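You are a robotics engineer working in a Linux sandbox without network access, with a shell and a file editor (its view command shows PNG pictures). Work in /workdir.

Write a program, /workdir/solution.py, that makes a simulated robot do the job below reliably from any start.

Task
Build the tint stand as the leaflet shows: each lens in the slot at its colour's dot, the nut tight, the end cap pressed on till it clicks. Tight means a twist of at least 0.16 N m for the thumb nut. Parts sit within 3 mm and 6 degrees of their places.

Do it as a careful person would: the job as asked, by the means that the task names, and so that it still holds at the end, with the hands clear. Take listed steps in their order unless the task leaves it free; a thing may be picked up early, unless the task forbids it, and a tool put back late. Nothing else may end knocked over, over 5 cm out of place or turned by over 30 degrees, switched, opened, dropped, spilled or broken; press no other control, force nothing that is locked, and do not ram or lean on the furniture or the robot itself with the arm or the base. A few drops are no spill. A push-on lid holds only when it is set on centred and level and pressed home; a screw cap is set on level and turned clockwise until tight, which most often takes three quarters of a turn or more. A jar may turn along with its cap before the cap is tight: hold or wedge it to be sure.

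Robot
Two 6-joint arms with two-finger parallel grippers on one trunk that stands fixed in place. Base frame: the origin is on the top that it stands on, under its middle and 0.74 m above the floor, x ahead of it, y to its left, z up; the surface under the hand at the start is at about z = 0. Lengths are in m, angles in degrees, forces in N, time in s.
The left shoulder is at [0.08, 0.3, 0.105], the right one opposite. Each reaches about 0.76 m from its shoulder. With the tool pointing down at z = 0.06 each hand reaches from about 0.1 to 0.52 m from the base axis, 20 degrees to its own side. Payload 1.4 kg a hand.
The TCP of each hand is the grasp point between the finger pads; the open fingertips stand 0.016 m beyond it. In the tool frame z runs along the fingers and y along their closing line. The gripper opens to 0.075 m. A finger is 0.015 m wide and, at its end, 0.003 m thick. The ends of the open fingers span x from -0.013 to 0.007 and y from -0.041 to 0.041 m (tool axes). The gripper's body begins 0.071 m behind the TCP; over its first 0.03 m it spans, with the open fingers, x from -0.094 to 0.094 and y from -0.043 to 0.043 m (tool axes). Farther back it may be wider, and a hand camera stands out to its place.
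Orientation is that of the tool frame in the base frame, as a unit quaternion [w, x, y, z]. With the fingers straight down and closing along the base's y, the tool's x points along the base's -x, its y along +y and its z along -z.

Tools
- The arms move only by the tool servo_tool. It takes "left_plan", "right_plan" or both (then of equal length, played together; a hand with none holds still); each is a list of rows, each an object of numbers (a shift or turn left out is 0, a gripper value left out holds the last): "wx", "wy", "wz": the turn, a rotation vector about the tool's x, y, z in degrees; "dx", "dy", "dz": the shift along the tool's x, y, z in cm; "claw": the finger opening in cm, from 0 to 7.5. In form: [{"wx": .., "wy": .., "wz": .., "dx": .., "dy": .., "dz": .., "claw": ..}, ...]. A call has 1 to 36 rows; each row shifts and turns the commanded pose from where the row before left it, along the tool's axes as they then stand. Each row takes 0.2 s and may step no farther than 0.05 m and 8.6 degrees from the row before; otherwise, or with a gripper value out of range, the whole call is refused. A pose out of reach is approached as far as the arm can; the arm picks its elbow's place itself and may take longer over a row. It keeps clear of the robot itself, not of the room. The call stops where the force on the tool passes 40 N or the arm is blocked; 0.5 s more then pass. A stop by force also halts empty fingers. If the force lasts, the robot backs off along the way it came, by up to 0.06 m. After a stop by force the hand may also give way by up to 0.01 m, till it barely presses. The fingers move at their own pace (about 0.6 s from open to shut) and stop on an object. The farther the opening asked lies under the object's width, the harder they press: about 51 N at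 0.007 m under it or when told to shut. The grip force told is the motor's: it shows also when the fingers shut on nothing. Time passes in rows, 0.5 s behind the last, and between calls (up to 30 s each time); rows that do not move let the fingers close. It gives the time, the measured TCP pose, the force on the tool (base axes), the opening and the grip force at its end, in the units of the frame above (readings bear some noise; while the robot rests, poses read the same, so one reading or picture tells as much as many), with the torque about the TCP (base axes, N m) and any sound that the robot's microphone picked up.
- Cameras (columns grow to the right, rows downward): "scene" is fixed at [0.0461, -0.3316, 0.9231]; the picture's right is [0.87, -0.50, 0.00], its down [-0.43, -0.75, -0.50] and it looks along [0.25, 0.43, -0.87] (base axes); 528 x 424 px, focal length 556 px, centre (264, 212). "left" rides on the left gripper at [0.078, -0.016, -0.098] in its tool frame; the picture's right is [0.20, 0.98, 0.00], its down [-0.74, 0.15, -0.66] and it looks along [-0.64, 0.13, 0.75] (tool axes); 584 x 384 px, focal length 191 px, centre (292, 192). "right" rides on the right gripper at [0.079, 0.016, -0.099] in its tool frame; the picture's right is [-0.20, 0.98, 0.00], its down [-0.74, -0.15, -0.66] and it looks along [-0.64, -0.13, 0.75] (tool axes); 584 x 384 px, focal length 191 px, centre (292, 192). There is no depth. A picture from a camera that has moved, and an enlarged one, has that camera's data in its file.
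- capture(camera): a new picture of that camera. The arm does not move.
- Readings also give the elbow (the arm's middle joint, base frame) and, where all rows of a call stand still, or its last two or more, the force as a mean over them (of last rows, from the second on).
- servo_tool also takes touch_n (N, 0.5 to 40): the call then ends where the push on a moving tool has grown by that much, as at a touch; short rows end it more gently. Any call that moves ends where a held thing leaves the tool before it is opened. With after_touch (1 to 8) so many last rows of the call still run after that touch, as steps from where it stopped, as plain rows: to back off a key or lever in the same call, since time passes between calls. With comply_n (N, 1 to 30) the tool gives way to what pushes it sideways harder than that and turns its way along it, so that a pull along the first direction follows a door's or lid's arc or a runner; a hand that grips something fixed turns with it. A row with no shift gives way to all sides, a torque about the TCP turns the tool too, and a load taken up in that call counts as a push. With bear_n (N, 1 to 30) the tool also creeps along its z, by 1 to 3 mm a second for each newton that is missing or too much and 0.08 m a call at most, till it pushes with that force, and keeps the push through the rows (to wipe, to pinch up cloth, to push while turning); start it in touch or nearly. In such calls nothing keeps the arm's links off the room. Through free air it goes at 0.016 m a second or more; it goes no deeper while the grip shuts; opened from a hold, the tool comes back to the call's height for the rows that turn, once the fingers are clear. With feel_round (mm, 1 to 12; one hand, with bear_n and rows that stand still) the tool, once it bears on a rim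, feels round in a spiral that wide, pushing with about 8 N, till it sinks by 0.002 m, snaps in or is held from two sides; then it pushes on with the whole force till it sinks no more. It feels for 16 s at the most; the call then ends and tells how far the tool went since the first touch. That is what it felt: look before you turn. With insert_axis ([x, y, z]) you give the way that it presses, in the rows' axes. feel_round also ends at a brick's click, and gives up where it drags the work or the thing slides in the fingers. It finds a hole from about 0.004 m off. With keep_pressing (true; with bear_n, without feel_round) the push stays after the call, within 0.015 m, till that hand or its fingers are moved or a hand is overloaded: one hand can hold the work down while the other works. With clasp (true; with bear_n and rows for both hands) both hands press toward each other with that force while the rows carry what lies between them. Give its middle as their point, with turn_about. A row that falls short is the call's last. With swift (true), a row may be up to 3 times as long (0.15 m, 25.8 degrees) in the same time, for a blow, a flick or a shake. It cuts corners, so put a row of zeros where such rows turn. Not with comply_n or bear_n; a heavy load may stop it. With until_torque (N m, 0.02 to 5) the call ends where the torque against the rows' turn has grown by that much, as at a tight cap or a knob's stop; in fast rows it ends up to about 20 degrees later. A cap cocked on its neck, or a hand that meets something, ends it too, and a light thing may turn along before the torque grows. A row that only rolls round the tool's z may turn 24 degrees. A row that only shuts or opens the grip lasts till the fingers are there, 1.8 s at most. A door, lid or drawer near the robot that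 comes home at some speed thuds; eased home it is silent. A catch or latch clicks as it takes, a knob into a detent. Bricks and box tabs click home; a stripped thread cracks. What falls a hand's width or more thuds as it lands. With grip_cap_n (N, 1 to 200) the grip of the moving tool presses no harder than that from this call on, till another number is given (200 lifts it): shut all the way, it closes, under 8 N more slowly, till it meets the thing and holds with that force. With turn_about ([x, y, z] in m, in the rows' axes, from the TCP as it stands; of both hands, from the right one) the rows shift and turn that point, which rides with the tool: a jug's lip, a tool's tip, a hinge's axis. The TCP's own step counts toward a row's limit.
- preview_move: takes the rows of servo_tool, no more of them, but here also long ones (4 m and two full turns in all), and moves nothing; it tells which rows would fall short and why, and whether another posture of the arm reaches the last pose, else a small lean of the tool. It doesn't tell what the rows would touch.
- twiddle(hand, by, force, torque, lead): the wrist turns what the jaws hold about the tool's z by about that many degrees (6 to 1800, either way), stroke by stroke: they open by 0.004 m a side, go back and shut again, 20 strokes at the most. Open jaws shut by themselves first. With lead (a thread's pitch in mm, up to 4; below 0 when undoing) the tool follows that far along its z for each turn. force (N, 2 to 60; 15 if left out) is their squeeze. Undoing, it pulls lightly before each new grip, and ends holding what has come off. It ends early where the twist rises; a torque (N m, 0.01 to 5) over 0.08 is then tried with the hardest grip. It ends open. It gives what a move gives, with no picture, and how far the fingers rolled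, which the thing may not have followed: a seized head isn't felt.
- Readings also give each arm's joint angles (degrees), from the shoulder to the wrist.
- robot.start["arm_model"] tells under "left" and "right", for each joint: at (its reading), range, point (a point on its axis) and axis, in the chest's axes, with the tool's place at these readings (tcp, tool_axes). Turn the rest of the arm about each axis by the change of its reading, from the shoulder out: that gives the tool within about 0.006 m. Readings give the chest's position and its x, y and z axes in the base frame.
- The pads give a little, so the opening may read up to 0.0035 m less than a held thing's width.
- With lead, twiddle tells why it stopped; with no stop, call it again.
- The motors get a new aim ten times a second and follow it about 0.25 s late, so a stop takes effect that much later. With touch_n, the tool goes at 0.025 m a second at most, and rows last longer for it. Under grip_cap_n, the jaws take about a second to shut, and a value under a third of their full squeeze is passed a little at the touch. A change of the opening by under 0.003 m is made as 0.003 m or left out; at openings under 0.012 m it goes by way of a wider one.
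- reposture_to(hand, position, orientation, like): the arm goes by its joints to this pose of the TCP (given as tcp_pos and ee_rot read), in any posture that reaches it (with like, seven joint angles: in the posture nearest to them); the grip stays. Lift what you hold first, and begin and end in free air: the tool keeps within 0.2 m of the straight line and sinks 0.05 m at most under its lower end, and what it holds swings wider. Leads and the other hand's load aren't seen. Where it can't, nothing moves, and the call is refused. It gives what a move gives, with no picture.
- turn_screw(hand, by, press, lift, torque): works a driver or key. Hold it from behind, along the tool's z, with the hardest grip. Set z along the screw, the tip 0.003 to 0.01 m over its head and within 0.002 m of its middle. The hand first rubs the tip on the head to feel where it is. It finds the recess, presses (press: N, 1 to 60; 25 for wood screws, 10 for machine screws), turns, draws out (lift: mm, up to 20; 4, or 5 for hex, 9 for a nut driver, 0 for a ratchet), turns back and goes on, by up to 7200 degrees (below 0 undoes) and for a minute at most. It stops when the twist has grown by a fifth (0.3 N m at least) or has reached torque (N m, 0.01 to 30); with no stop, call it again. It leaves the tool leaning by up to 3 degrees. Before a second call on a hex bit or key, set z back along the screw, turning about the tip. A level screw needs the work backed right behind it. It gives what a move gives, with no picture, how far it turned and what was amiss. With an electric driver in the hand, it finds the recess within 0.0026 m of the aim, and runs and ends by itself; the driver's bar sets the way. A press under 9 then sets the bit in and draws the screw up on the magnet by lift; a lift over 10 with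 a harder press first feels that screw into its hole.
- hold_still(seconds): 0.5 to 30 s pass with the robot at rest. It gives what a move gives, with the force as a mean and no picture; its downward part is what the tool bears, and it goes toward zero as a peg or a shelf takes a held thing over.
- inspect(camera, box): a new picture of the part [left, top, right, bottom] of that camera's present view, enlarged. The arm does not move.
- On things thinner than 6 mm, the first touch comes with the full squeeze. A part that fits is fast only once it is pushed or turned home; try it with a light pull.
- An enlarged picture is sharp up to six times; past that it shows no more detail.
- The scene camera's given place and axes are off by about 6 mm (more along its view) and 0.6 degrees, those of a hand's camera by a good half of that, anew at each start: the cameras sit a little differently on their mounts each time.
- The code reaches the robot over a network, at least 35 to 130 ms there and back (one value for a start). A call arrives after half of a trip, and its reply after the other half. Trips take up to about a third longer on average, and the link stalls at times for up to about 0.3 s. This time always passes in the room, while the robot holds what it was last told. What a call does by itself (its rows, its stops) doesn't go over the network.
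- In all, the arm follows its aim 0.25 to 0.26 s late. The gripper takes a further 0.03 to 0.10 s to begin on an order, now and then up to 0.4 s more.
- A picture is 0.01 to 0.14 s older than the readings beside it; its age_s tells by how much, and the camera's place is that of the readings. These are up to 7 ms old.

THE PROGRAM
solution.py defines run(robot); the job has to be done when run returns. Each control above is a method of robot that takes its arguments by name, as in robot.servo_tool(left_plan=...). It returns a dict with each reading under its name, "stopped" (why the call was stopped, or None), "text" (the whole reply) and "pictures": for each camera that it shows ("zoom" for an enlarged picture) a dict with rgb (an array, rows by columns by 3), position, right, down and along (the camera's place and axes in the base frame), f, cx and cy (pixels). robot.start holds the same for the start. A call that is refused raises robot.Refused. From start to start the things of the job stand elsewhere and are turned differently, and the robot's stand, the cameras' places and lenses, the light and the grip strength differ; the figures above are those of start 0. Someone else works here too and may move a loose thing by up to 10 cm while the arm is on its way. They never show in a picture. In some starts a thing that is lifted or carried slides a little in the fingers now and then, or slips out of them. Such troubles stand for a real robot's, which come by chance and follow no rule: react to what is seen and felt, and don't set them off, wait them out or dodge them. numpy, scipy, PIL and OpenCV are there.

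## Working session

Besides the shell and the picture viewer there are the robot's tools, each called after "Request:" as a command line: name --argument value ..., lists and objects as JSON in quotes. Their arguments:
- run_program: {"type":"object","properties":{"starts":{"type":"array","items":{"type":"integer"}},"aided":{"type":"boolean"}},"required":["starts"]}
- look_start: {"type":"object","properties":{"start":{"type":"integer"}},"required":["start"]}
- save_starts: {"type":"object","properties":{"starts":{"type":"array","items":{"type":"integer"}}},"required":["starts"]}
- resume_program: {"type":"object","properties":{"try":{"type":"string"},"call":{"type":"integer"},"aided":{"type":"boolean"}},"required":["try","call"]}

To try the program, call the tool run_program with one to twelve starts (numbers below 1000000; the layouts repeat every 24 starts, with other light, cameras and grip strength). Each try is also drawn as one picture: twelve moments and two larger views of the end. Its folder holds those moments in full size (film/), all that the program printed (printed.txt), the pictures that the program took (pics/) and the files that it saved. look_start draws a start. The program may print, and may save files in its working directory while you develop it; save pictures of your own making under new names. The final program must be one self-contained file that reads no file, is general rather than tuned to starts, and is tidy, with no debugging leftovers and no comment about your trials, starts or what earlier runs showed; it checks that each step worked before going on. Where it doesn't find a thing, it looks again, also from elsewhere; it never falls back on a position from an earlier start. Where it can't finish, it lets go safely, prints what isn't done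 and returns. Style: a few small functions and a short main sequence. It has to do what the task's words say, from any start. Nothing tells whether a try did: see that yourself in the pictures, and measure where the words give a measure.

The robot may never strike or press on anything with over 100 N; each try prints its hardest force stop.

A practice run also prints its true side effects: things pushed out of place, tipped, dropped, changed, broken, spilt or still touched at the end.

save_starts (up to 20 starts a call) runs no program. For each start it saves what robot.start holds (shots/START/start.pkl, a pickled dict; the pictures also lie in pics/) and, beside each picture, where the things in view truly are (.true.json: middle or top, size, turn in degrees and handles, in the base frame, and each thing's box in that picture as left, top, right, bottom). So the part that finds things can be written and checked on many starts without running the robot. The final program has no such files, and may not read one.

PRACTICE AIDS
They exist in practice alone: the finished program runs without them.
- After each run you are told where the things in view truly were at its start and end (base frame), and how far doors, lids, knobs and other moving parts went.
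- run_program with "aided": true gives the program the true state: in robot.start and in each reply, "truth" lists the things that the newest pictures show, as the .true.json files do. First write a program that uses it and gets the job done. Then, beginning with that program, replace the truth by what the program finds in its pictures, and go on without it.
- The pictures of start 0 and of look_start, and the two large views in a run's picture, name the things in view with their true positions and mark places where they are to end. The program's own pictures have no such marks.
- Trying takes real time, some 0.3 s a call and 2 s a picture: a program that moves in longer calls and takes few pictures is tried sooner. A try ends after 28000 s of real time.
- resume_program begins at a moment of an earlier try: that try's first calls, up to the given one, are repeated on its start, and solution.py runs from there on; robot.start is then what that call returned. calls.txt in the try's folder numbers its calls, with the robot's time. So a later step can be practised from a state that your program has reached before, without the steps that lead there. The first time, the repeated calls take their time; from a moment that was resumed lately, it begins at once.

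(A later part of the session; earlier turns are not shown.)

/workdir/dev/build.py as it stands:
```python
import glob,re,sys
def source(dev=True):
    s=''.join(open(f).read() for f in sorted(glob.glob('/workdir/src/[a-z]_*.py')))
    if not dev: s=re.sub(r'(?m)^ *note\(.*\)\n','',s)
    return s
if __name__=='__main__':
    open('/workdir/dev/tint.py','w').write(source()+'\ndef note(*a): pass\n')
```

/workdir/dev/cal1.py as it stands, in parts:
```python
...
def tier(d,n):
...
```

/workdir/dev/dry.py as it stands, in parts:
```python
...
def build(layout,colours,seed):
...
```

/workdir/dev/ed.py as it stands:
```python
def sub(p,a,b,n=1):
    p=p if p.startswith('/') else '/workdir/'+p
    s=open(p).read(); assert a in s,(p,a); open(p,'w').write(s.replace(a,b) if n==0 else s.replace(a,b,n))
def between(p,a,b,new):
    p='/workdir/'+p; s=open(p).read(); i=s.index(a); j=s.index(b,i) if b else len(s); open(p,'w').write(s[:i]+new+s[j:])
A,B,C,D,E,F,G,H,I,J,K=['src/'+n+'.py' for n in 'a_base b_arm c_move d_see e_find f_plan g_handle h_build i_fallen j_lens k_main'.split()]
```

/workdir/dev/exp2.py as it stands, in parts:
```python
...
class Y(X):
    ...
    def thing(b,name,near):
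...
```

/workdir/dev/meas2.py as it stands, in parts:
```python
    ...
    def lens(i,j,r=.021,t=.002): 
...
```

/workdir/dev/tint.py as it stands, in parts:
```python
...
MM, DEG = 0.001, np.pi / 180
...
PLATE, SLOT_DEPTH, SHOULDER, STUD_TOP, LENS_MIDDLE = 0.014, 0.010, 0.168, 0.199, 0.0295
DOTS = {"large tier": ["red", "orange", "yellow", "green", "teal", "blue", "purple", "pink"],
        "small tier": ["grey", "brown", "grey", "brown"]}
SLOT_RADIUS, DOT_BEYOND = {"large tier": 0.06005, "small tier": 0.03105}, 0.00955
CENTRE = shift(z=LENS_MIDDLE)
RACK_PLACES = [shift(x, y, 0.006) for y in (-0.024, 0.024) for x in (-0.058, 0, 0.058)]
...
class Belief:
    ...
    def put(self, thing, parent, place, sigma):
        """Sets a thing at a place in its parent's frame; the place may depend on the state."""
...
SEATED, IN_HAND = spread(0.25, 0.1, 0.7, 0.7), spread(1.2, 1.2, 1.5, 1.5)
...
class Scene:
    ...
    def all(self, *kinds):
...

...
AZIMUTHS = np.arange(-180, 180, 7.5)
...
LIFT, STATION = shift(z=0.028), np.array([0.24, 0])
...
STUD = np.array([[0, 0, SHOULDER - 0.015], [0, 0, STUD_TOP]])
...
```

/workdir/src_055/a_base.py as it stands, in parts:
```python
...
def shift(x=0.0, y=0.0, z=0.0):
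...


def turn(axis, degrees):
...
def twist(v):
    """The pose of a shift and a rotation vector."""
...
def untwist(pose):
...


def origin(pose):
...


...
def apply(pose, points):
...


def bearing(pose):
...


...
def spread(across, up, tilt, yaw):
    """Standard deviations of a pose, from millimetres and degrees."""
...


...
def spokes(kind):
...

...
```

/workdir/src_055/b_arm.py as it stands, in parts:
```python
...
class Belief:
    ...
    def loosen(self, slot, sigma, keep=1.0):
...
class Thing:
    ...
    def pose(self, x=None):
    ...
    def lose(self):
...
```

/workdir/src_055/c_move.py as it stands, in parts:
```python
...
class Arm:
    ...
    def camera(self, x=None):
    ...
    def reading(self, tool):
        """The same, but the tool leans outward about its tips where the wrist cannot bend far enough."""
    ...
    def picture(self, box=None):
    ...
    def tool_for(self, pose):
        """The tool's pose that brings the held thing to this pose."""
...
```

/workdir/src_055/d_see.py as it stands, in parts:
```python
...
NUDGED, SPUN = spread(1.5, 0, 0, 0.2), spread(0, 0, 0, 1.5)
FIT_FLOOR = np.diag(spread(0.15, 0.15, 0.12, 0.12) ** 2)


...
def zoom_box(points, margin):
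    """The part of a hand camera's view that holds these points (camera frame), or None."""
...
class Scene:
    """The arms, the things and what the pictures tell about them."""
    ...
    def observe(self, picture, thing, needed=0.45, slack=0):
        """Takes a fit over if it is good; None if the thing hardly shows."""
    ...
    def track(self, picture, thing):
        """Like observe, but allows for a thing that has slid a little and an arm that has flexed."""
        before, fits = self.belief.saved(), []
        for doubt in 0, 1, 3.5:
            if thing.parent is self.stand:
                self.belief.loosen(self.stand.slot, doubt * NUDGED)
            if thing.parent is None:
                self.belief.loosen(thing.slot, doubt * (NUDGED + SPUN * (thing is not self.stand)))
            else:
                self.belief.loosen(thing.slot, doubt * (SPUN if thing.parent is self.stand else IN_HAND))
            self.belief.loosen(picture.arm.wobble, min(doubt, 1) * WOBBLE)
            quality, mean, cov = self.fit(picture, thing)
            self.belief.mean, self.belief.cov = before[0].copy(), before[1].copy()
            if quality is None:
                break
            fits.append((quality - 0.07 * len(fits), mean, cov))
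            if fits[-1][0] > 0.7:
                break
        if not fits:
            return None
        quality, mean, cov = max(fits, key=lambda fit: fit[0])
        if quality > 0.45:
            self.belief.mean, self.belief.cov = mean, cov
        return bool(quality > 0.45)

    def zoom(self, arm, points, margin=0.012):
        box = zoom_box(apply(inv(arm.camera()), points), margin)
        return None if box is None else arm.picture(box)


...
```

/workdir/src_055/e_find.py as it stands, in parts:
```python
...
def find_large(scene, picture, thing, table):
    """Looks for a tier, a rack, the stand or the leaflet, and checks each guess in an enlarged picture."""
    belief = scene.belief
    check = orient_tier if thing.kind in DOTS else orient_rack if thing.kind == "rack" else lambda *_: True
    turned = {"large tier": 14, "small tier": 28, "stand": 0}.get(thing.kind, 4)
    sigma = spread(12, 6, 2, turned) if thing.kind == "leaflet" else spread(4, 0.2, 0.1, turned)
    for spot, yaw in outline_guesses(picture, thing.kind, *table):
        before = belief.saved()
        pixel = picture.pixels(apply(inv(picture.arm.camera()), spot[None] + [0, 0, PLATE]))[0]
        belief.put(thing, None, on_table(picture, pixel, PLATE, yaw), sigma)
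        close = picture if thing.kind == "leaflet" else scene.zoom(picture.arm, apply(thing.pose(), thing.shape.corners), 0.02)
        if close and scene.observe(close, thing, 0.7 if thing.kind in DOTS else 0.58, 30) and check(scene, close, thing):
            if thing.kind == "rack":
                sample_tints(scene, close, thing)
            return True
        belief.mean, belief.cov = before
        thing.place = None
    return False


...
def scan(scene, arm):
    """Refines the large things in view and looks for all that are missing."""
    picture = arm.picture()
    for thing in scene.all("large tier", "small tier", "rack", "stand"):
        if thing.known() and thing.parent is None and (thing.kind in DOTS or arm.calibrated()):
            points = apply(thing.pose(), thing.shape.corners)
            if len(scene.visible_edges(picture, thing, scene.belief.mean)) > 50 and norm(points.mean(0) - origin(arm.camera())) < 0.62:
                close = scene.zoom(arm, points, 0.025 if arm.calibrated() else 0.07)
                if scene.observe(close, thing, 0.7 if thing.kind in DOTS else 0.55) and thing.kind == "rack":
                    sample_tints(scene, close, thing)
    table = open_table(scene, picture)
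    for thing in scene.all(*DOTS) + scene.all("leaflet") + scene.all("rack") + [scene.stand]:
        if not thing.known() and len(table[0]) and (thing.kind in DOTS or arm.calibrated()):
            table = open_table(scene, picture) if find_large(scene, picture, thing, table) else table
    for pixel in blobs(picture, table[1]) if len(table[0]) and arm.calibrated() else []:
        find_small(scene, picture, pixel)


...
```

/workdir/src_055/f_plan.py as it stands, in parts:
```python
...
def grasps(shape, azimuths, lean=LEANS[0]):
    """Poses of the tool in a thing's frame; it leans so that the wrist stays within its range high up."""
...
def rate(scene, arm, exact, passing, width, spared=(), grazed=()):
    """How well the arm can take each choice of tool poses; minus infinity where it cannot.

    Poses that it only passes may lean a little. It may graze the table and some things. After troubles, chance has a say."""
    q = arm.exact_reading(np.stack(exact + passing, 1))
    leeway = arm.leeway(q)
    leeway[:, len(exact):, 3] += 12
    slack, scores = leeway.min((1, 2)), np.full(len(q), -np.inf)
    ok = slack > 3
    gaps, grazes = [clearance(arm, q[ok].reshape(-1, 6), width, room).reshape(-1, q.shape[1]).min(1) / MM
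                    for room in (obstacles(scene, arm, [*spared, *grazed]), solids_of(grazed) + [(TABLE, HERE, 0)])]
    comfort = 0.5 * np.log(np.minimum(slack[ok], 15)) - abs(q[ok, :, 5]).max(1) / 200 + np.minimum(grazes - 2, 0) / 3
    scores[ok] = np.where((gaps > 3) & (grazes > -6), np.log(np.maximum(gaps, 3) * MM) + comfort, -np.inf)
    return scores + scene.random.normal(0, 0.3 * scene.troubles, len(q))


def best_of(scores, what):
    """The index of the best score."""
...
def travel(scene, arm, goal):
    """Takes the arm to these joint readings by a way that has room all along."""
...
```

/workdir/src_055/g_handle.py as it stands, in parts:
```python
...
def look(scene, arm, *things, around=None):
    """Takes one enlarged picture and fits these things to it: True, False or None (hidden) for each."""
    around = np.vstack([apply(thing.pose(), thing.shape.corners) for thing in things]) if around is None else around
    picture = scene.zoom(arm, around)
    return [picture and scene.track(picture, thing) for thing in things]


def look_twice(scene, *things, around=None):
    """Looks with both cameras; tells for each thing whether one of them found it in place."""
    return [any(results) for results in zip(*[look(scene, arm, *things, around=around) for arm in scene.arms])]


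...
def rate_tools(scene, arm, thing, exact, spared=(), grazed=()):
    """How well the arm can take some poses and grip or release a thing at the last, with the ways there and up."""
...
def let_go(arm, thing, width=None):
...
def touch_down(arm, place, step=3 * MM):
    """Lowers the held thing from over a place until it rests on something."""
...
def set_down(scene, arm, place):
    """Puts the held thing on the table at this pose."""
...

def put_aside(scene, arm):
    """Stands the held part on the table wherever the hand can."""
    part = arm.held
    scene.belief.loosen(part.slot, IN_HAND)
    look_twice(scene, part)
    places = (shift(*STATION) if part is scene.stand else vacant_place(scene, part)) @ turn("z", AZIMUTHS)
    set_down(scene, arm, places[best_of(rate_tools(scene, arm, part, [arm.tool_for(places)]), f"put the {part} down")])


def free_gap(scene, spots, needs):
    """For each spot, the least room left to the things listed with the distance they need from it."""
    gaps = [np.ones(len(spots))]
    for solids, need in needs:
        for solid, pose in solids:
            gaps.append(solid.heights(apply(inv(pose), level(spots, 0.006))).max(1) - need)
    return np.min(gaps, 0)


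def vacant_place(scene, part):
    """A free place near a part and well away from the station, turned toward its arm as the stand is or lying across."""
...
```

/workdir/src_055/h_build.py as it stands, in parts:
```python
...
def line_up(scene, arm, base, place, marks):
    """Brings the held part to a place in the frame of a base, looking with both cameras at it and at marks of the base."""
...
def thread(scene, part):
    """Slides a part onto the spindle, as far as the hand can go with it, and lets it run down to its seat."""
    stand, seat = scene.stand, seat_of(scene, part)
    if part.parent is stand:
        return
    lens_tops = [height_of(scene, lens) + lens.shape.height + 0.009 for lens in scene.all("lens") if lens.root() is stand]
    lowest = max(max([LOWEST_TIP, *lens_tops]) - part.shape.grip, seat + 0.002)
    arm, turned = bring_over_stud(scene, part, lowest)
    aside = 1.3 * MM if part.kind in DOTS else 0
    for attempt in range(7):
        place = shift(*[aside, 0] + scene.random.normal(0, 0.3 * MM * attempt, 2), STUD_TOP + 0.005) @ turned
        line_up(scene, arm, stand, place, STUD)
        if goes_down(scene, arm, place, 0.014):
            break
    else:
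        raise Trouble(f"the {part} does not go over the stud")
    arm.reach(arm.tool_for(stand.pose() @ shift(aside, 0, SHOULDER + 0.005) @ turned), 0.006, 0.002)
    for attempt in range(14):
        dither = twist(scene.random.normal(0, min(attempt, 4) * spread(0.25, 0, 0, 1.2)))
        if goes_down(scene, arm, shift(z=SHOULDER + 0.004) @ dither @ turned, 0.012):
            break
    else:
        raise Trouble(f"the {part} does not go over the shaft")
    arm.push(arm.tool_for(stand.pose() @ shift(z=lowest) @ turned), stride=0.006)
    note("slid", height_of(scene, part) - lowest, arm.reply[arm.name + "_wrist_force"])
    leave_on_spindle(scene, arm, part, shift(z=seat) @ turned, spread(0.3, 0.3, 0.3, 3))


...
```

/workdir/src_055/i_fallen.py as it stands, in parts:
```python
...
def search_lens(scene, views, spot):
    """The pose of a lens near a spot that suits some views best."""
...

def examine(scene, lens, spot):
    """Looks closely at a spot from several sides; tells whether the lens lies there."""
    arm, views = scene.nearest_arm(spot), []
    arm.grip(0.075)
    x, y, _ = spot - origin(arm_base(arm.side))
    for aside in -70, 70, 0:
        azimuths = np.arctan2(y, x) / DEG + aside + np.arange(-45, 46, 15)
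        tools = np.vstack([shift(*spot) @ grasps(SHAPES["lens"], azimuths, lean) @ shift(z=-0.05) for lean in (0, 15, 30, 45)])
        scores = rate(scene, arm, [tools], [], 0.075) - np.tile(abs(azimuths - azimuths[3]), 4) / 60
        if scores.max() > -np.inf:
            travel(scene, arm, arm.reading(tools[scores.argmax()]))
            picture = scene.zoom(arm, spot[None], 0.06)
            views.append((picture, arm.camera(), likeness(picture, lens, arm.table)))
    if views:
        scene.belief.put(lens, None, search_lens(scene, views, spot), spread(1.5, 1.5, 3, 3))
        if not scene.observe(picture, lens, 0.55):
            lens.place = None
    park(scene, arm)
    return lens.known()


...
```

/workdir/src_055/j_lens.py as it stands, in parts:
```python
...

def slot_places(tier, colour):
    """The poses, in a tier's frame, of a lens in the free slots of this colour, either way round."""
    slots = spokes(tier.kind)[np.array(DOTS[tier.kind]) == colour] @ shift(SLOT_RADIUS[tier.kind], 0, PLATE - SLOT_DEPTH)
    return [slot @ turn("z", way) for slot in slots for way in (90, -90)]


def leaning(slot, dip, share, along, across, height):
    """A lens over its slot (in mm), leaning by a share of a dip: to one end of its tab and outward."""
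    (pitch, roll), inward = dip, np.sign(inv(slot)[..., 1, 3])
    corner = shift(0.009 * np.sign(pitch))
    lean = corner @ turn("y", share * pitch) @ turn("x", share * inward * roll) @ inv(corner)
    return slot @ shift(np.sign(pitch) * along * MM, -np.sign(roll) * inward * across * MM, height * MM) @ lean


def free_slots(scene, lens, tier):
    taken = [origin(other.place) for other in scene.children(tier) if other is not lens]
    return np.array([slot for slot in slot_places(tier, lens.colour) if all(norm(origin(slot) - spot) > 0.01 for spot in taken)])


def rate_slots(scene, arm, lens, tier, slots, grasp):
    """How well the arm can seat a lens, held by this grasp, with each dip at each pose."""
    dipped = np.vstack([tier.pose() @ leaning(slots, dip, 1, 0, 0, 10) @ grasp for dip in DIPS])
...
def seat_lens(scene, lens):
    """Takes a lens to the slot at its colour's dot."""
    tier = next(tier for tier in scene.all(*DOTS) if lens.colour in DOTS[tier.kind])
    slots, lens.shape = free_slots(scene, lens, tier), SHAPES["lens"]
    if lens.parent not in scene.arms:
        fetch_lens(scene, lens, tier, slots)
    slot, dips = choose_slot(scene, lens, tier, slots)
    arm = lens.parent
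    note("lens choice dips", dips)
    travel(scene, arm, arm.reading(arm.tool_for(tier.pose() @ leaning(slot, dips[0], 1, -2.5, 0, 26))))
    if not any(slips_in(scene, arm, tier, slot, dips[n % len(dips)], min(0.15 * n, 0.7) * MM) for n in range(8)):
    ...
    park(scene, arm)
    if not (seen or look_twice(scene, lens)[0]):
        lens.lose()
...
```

```bash
cd /workdir; cat > tmp.py <<'E'
import sys; sys.path.insert(0,'dev')
from ed import *
# track gives the quality
sub(D,'''        """Like observe, but allows for a thing that has slid a little and an arm that has flexed."""''',
'''        """Like observe, but allows for a thing that has slid a little and an arm that has flexed; gives a good fit's quality."""''')
sub(D,'''        if quality > 0.45:
            self.belief.mean, self.belief.cov = mean, cov
        return bool(quality > 0.45)
''','''        if quality <= 0.45:
            return False
        self.belief.mean, self.belief.cov = mean, cov
        return quality
''')
sub(D,'''        box = zoom_box(apply(inv(arm.camera()), points), margin)
        return None if box is None else arm.picture(box)
''','''        return arm.picture(zoom_box(apply(inv(arm.camera()), points), margin))
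''')
sub(G,'''fits these things to it: True, False or None (hidden) for each."""''','''fits these things to it: the quality, False or None (hidden) for each."""''')
sub(G,"[picture and scene.track(picture, thing) for","[scene.track(picture, thing) for")
sub(G,'''    """Looks with both cameras; tells for each thing whether one of them found it in place."""
    return [any(results) for results in zip(*[look(scene, arm, *things, around=around) for arm in scene.arms])]''',
'''    """Looks with both cameras; gives for each thing the quality of the better fit, 0 where it is not found in place."""
    return [max(a or 0, b or 0) for a, b in zip(*[look(scene, arm, *things, around=around) for arm in scene.arms])]''')
sub(E,"        if close and scene.observe(close, thing, 0.7","        if scene.observe(close, thing, 0.7")
sub(J,"    if not (seen or look_twice(scene, lens)[0]):","    if seen < SURE and look_twice(scene, lens)[0] < SURE:")
sub(D,"FIT_FLOOR = np.diag(spread(0.15, 0.15, 0.12, 0.12) ** 2)\n","FIT_FLOOR, SURE = np.diag(spread(0.15, 0.15, 0.12, 0.12) ** 2), 0.65\n")
# a fallen lens may have dropped into a slot
sub(I,'''def examine(scene, lens, spot):''','''def slot_places(tier, colour):
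    """The poses, in a tier's frame, of a lens in the slots of this colour, either way round."""
    slots = spokes(tier.kind)[np.array(DOTS[tier.kind]) == colour] @ shift(SLOT_RADIUS[tier.kind], 0, PLATE - SLOT_DEPTH)
    return [slot @ turn("z", way) for slot in slots for way in (90, -90)]


def settle_lens(scene, picture, lens, pose):
    """Takes a lens to stand in a slot, if there is one at this pose and it fits there, or else to lie at the pose."""
    slots = list(product(scene.all("rack"), RACK_PLACES))
    slots += [(tier, place) for tier in scene.all(*DOTS) for colour in DOTS[tier.kind] for place in slot_places(tier, colour)]
    holder, place = min(slots, key=lambda slot: norm(origin(slot[0].pose() @ slot[1] @ CENTRE - pose @ CENTRE)))
    if norm(origin(holder.pose() @ place @ CENTRE - pose @ CENTRE)) < 0.008:
        scene.belief.put(lens, holder, place, IN_HAND)
        if scene.observe(picture, lens, 0.75):
            return
    scene.belief.put(lens, None, pose, spread(1.5, 1.5, 3, 3))
    if not scene.observe(picture, lens, 0.55):
        lens.place = None


def examine(scene, lens, spot):''')
sub(I,'''        scene.belief.put(lens, None, search_lens(scene, views, spot), spread(1.5, 1.5, 3, 3))
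        if not scene.observe(picture, lens, 0.55):
            lens.place = None
''','''        settle_lens(scene, picture, lens, search_lens(scene, views, spot))
''')
between(J,"def slot_places(tier, colour):","def leaning(","")
sub(H,'''        dither = twist(scene.random.normal(0, min(attempt, 4) * spread(0.25, 0, 0, 1.2)))
''','''        dither = twist(scene.random.normal(0, attempt % 5 * spread(0.25, 0, 0, 1.2)))
        if attempt in (5, 10):
            line_up(scene, arm, stand, shift(z=SHOULDER + 0.005) @ turned, STUD)
''')
sub(F,"(grazes > -6)","(grazes > (-6 if grazed else -2.5))")
between(G,"def put_aside(scene, arm):","def free_gap(",'''def put_aside(scene, arm):
    """Stands the held part on the table or, where the hand cannot, lays it down as it sits in the fingers."""
    part = arm.held
    scene.belief.loosen(part.slot, IN_HAND)
    look_twice(scene, part)
    places = (shift(*STATION) if part is scene.stand else vacant_place(scene, part)) @ turn("z", AZIMUTHS)
    scores = rate_tools(scene, arm, part, [arm.tool_for(places)])
    if scores.max() > -np.inf:
        return set_down(scene, arm, places[scores.argmax()])
    tools = shift(z=0.025) @ places[0] @ grasps(part.shape, AZIMUTHS)
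    travel(scene, arm, arm.reading(tools[best_of(rate_tools(scene, arm, part, [tools]), f"put the {part} down")]))
    touch_down(arm, shift(z=0.002 - min(apply(part.pose(), part.shape.corners)[:, 2].min(), 0.025)) @ part.pose())
    part.lose()
    let_go(arm, part)


''')
E
python3 tmp.py && python3 dev/build.py && sed -n 60,90p dev/dry.py && (time (for k in 0 1 2 3 4 5 6 7 8 9 10 11; do timeout 400 python3 dev/dry.py $k > /tmp/dry$k.txt 2>&1 & done; wait)); nproc; tail -qn1 /tmp/dry{0..11}.txt | cut -c1-200
```

```text
    try:
        tint.get_ready(scene)
        for step,name in LEAFLET[:upto]:
            part=next(t for t in scene.things if name in(t.kind,t.colour) and t not in done); S['step']=name
            tint.persist(scene,step,part); done.append(part)
    except Trouble as e: return 'FAIL %s: %s at %s'%(name,e,origin(part.pose()) if part.known() else None)
    return 'ok'
if __name__=='__main__':
    for s in map(int,sys.argv[1:]):
        t=time.time(); scene=build(*LAY[s],s); r=go(scene)
        print(s,r,'%.0fs rows %.0fs'%(time.time()-t,S['rows']*.2),flush=True)
        print('    ',' | '.join(l[12:] for l in LOG if l.startswith('lens')))
        for l in LOG:
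            if not l.startswith('lens'): print('    ',l)
2
     carry large tier [0.157 0.471] [0.22 0.52]
     carry small tier [ 0.18  -0.348] [ 0.16 -0.52]
     carry small tier [0.43  0.147] [0.26 0.44]
     LIMIT right [87.2 75.8 53.1 -2.7 67.7 63. ] cap
     carry spacer [ 0.546 -0.282] [ 0.36 -0.14]
     LIMIT right [76.5 46.4 41.1  0.2 51.5 49.6] grey
     carry collar [ 0.127 -0.404] [ 0.28 -0.48]
     carry nut [ 0.154 -0.298] [ 0.3  -0.26]
     carry large tier [0.159 0.534] [0.3  0.32]
     carry collar [ 0.61  -0.398] [ 0.38 -0.22]
     carry drum [0.143 0.221] [0.28 0.2 ]
     stand at [0.24 0.   0.  ] -89.99999955980857
real	2m41.391s
user	5m18.848s
sys	0m0.706s
```

```bash
cd /workdir; head -qn1 /tmp/dry{0..11}.txt | cut -c1-200; grep -h trouble /tmp/dry*.txt
cat > dev/mk.py <<'E'
"""writes solution.py: self-contained, with (log) or without a log writer"""
import sys; sys.path.insert(0,'/workdir/dev')
import build
LOG='''

import time
np.set_printoptions(precision=4, suppress=True, linewidth=200)
_S = {"n": 0, "t": 0, "t0": time.time(), "log": None}


def note(*a):
    if _S["log"] is None:
        _S["log"] = open("log.txt", "w")
    if a[0] == "DONE":
        a = ("DONE", a[1], "real %.0f" % (time.time() - _S["t0"]), origin(a[2].stand.pose()), bearing(a[2].stand.pose()))
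    print("[%d %.0fs]" % (_S["n"], _S["t"]), *a, file=_S["log"], flush=True)


class _Wrap:
    def __init__(s, robot):
        s._r, s.start, s.Refused = robot, robot.start, robot.Refused

    def __getattr__(s, name):
        def call(**k):
            if time.time() - _S["t0"] > 7000:
                raise SystemExit("too long")
            r = getattr(s._r, name)(**k)
            _S["n"] += 1
            _S["t"] = r.get("time", _S["t"])
            for line in r.get("text", "").split("\\n"):
                if "heard" in line:
                    note(line)
            return r
        return call


_fit, _run = Scene.fit, run


def _logged_fit(scene, picture, thing, *a):
    before = thing.pose()
    q, x, P = _fit(scene, picture, thing, *a)
    if thing in scene.things:
        note("  fit", picture.arm.name, thing, q and round(q, 2), (untwist(inv(before) @ thing.pose(x)) * np.repeat([1000, 1 / DEG], 3)).round(1), origin(thing.pose(x)), round(bearing(thing.pose(x))))
    return q, x, P


def _traced(name):
    f = globals()[name]

    def g(*a, **k):
        note(name, *[str(getattr(v, "name", v)) for v in a if isinstance(v, (Thing, Arm, str))])
        return f(*a, **k)
    globals()[name] = g


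Scene.fit = _logged_fit
for _n in "pick set_down park carry_to recover put_aside find_flat find_lens hand_over pick_anyhow examine check_stand survey".split():
    _traced(_n)


def run(robot):
    _run(_Wrap(robot))
'''
open('/workdir/solution.py','w').write(build.source(True)+LOG if sys.argv[1]=='log' else build.source(False))
E
python3 dev/mk.py log; python3 -c "
import solution; print(solution.run)"; python3 -m pyflakes solution.py 2>&1 | head; rm -rf src_056; cp -r src src_056
```

```text
0 ok 150s rows 963s
1 ok 154s rows 908s
2 ok 159s rows 987s
3 ok 108s rows 981s
4 ok 140s rows 940s
5 ok 158s rows 953s
6 ok 144s rows 937s
7 ok 133s rows 898s
8 ok 153s rows 974s
9 ok 134s rows 969s
10 ok 129s rows 1012s
11 ok 102s rows 932s
<function run at 0x7f8a686b1120>
python3.13: No module named pyflakes
```

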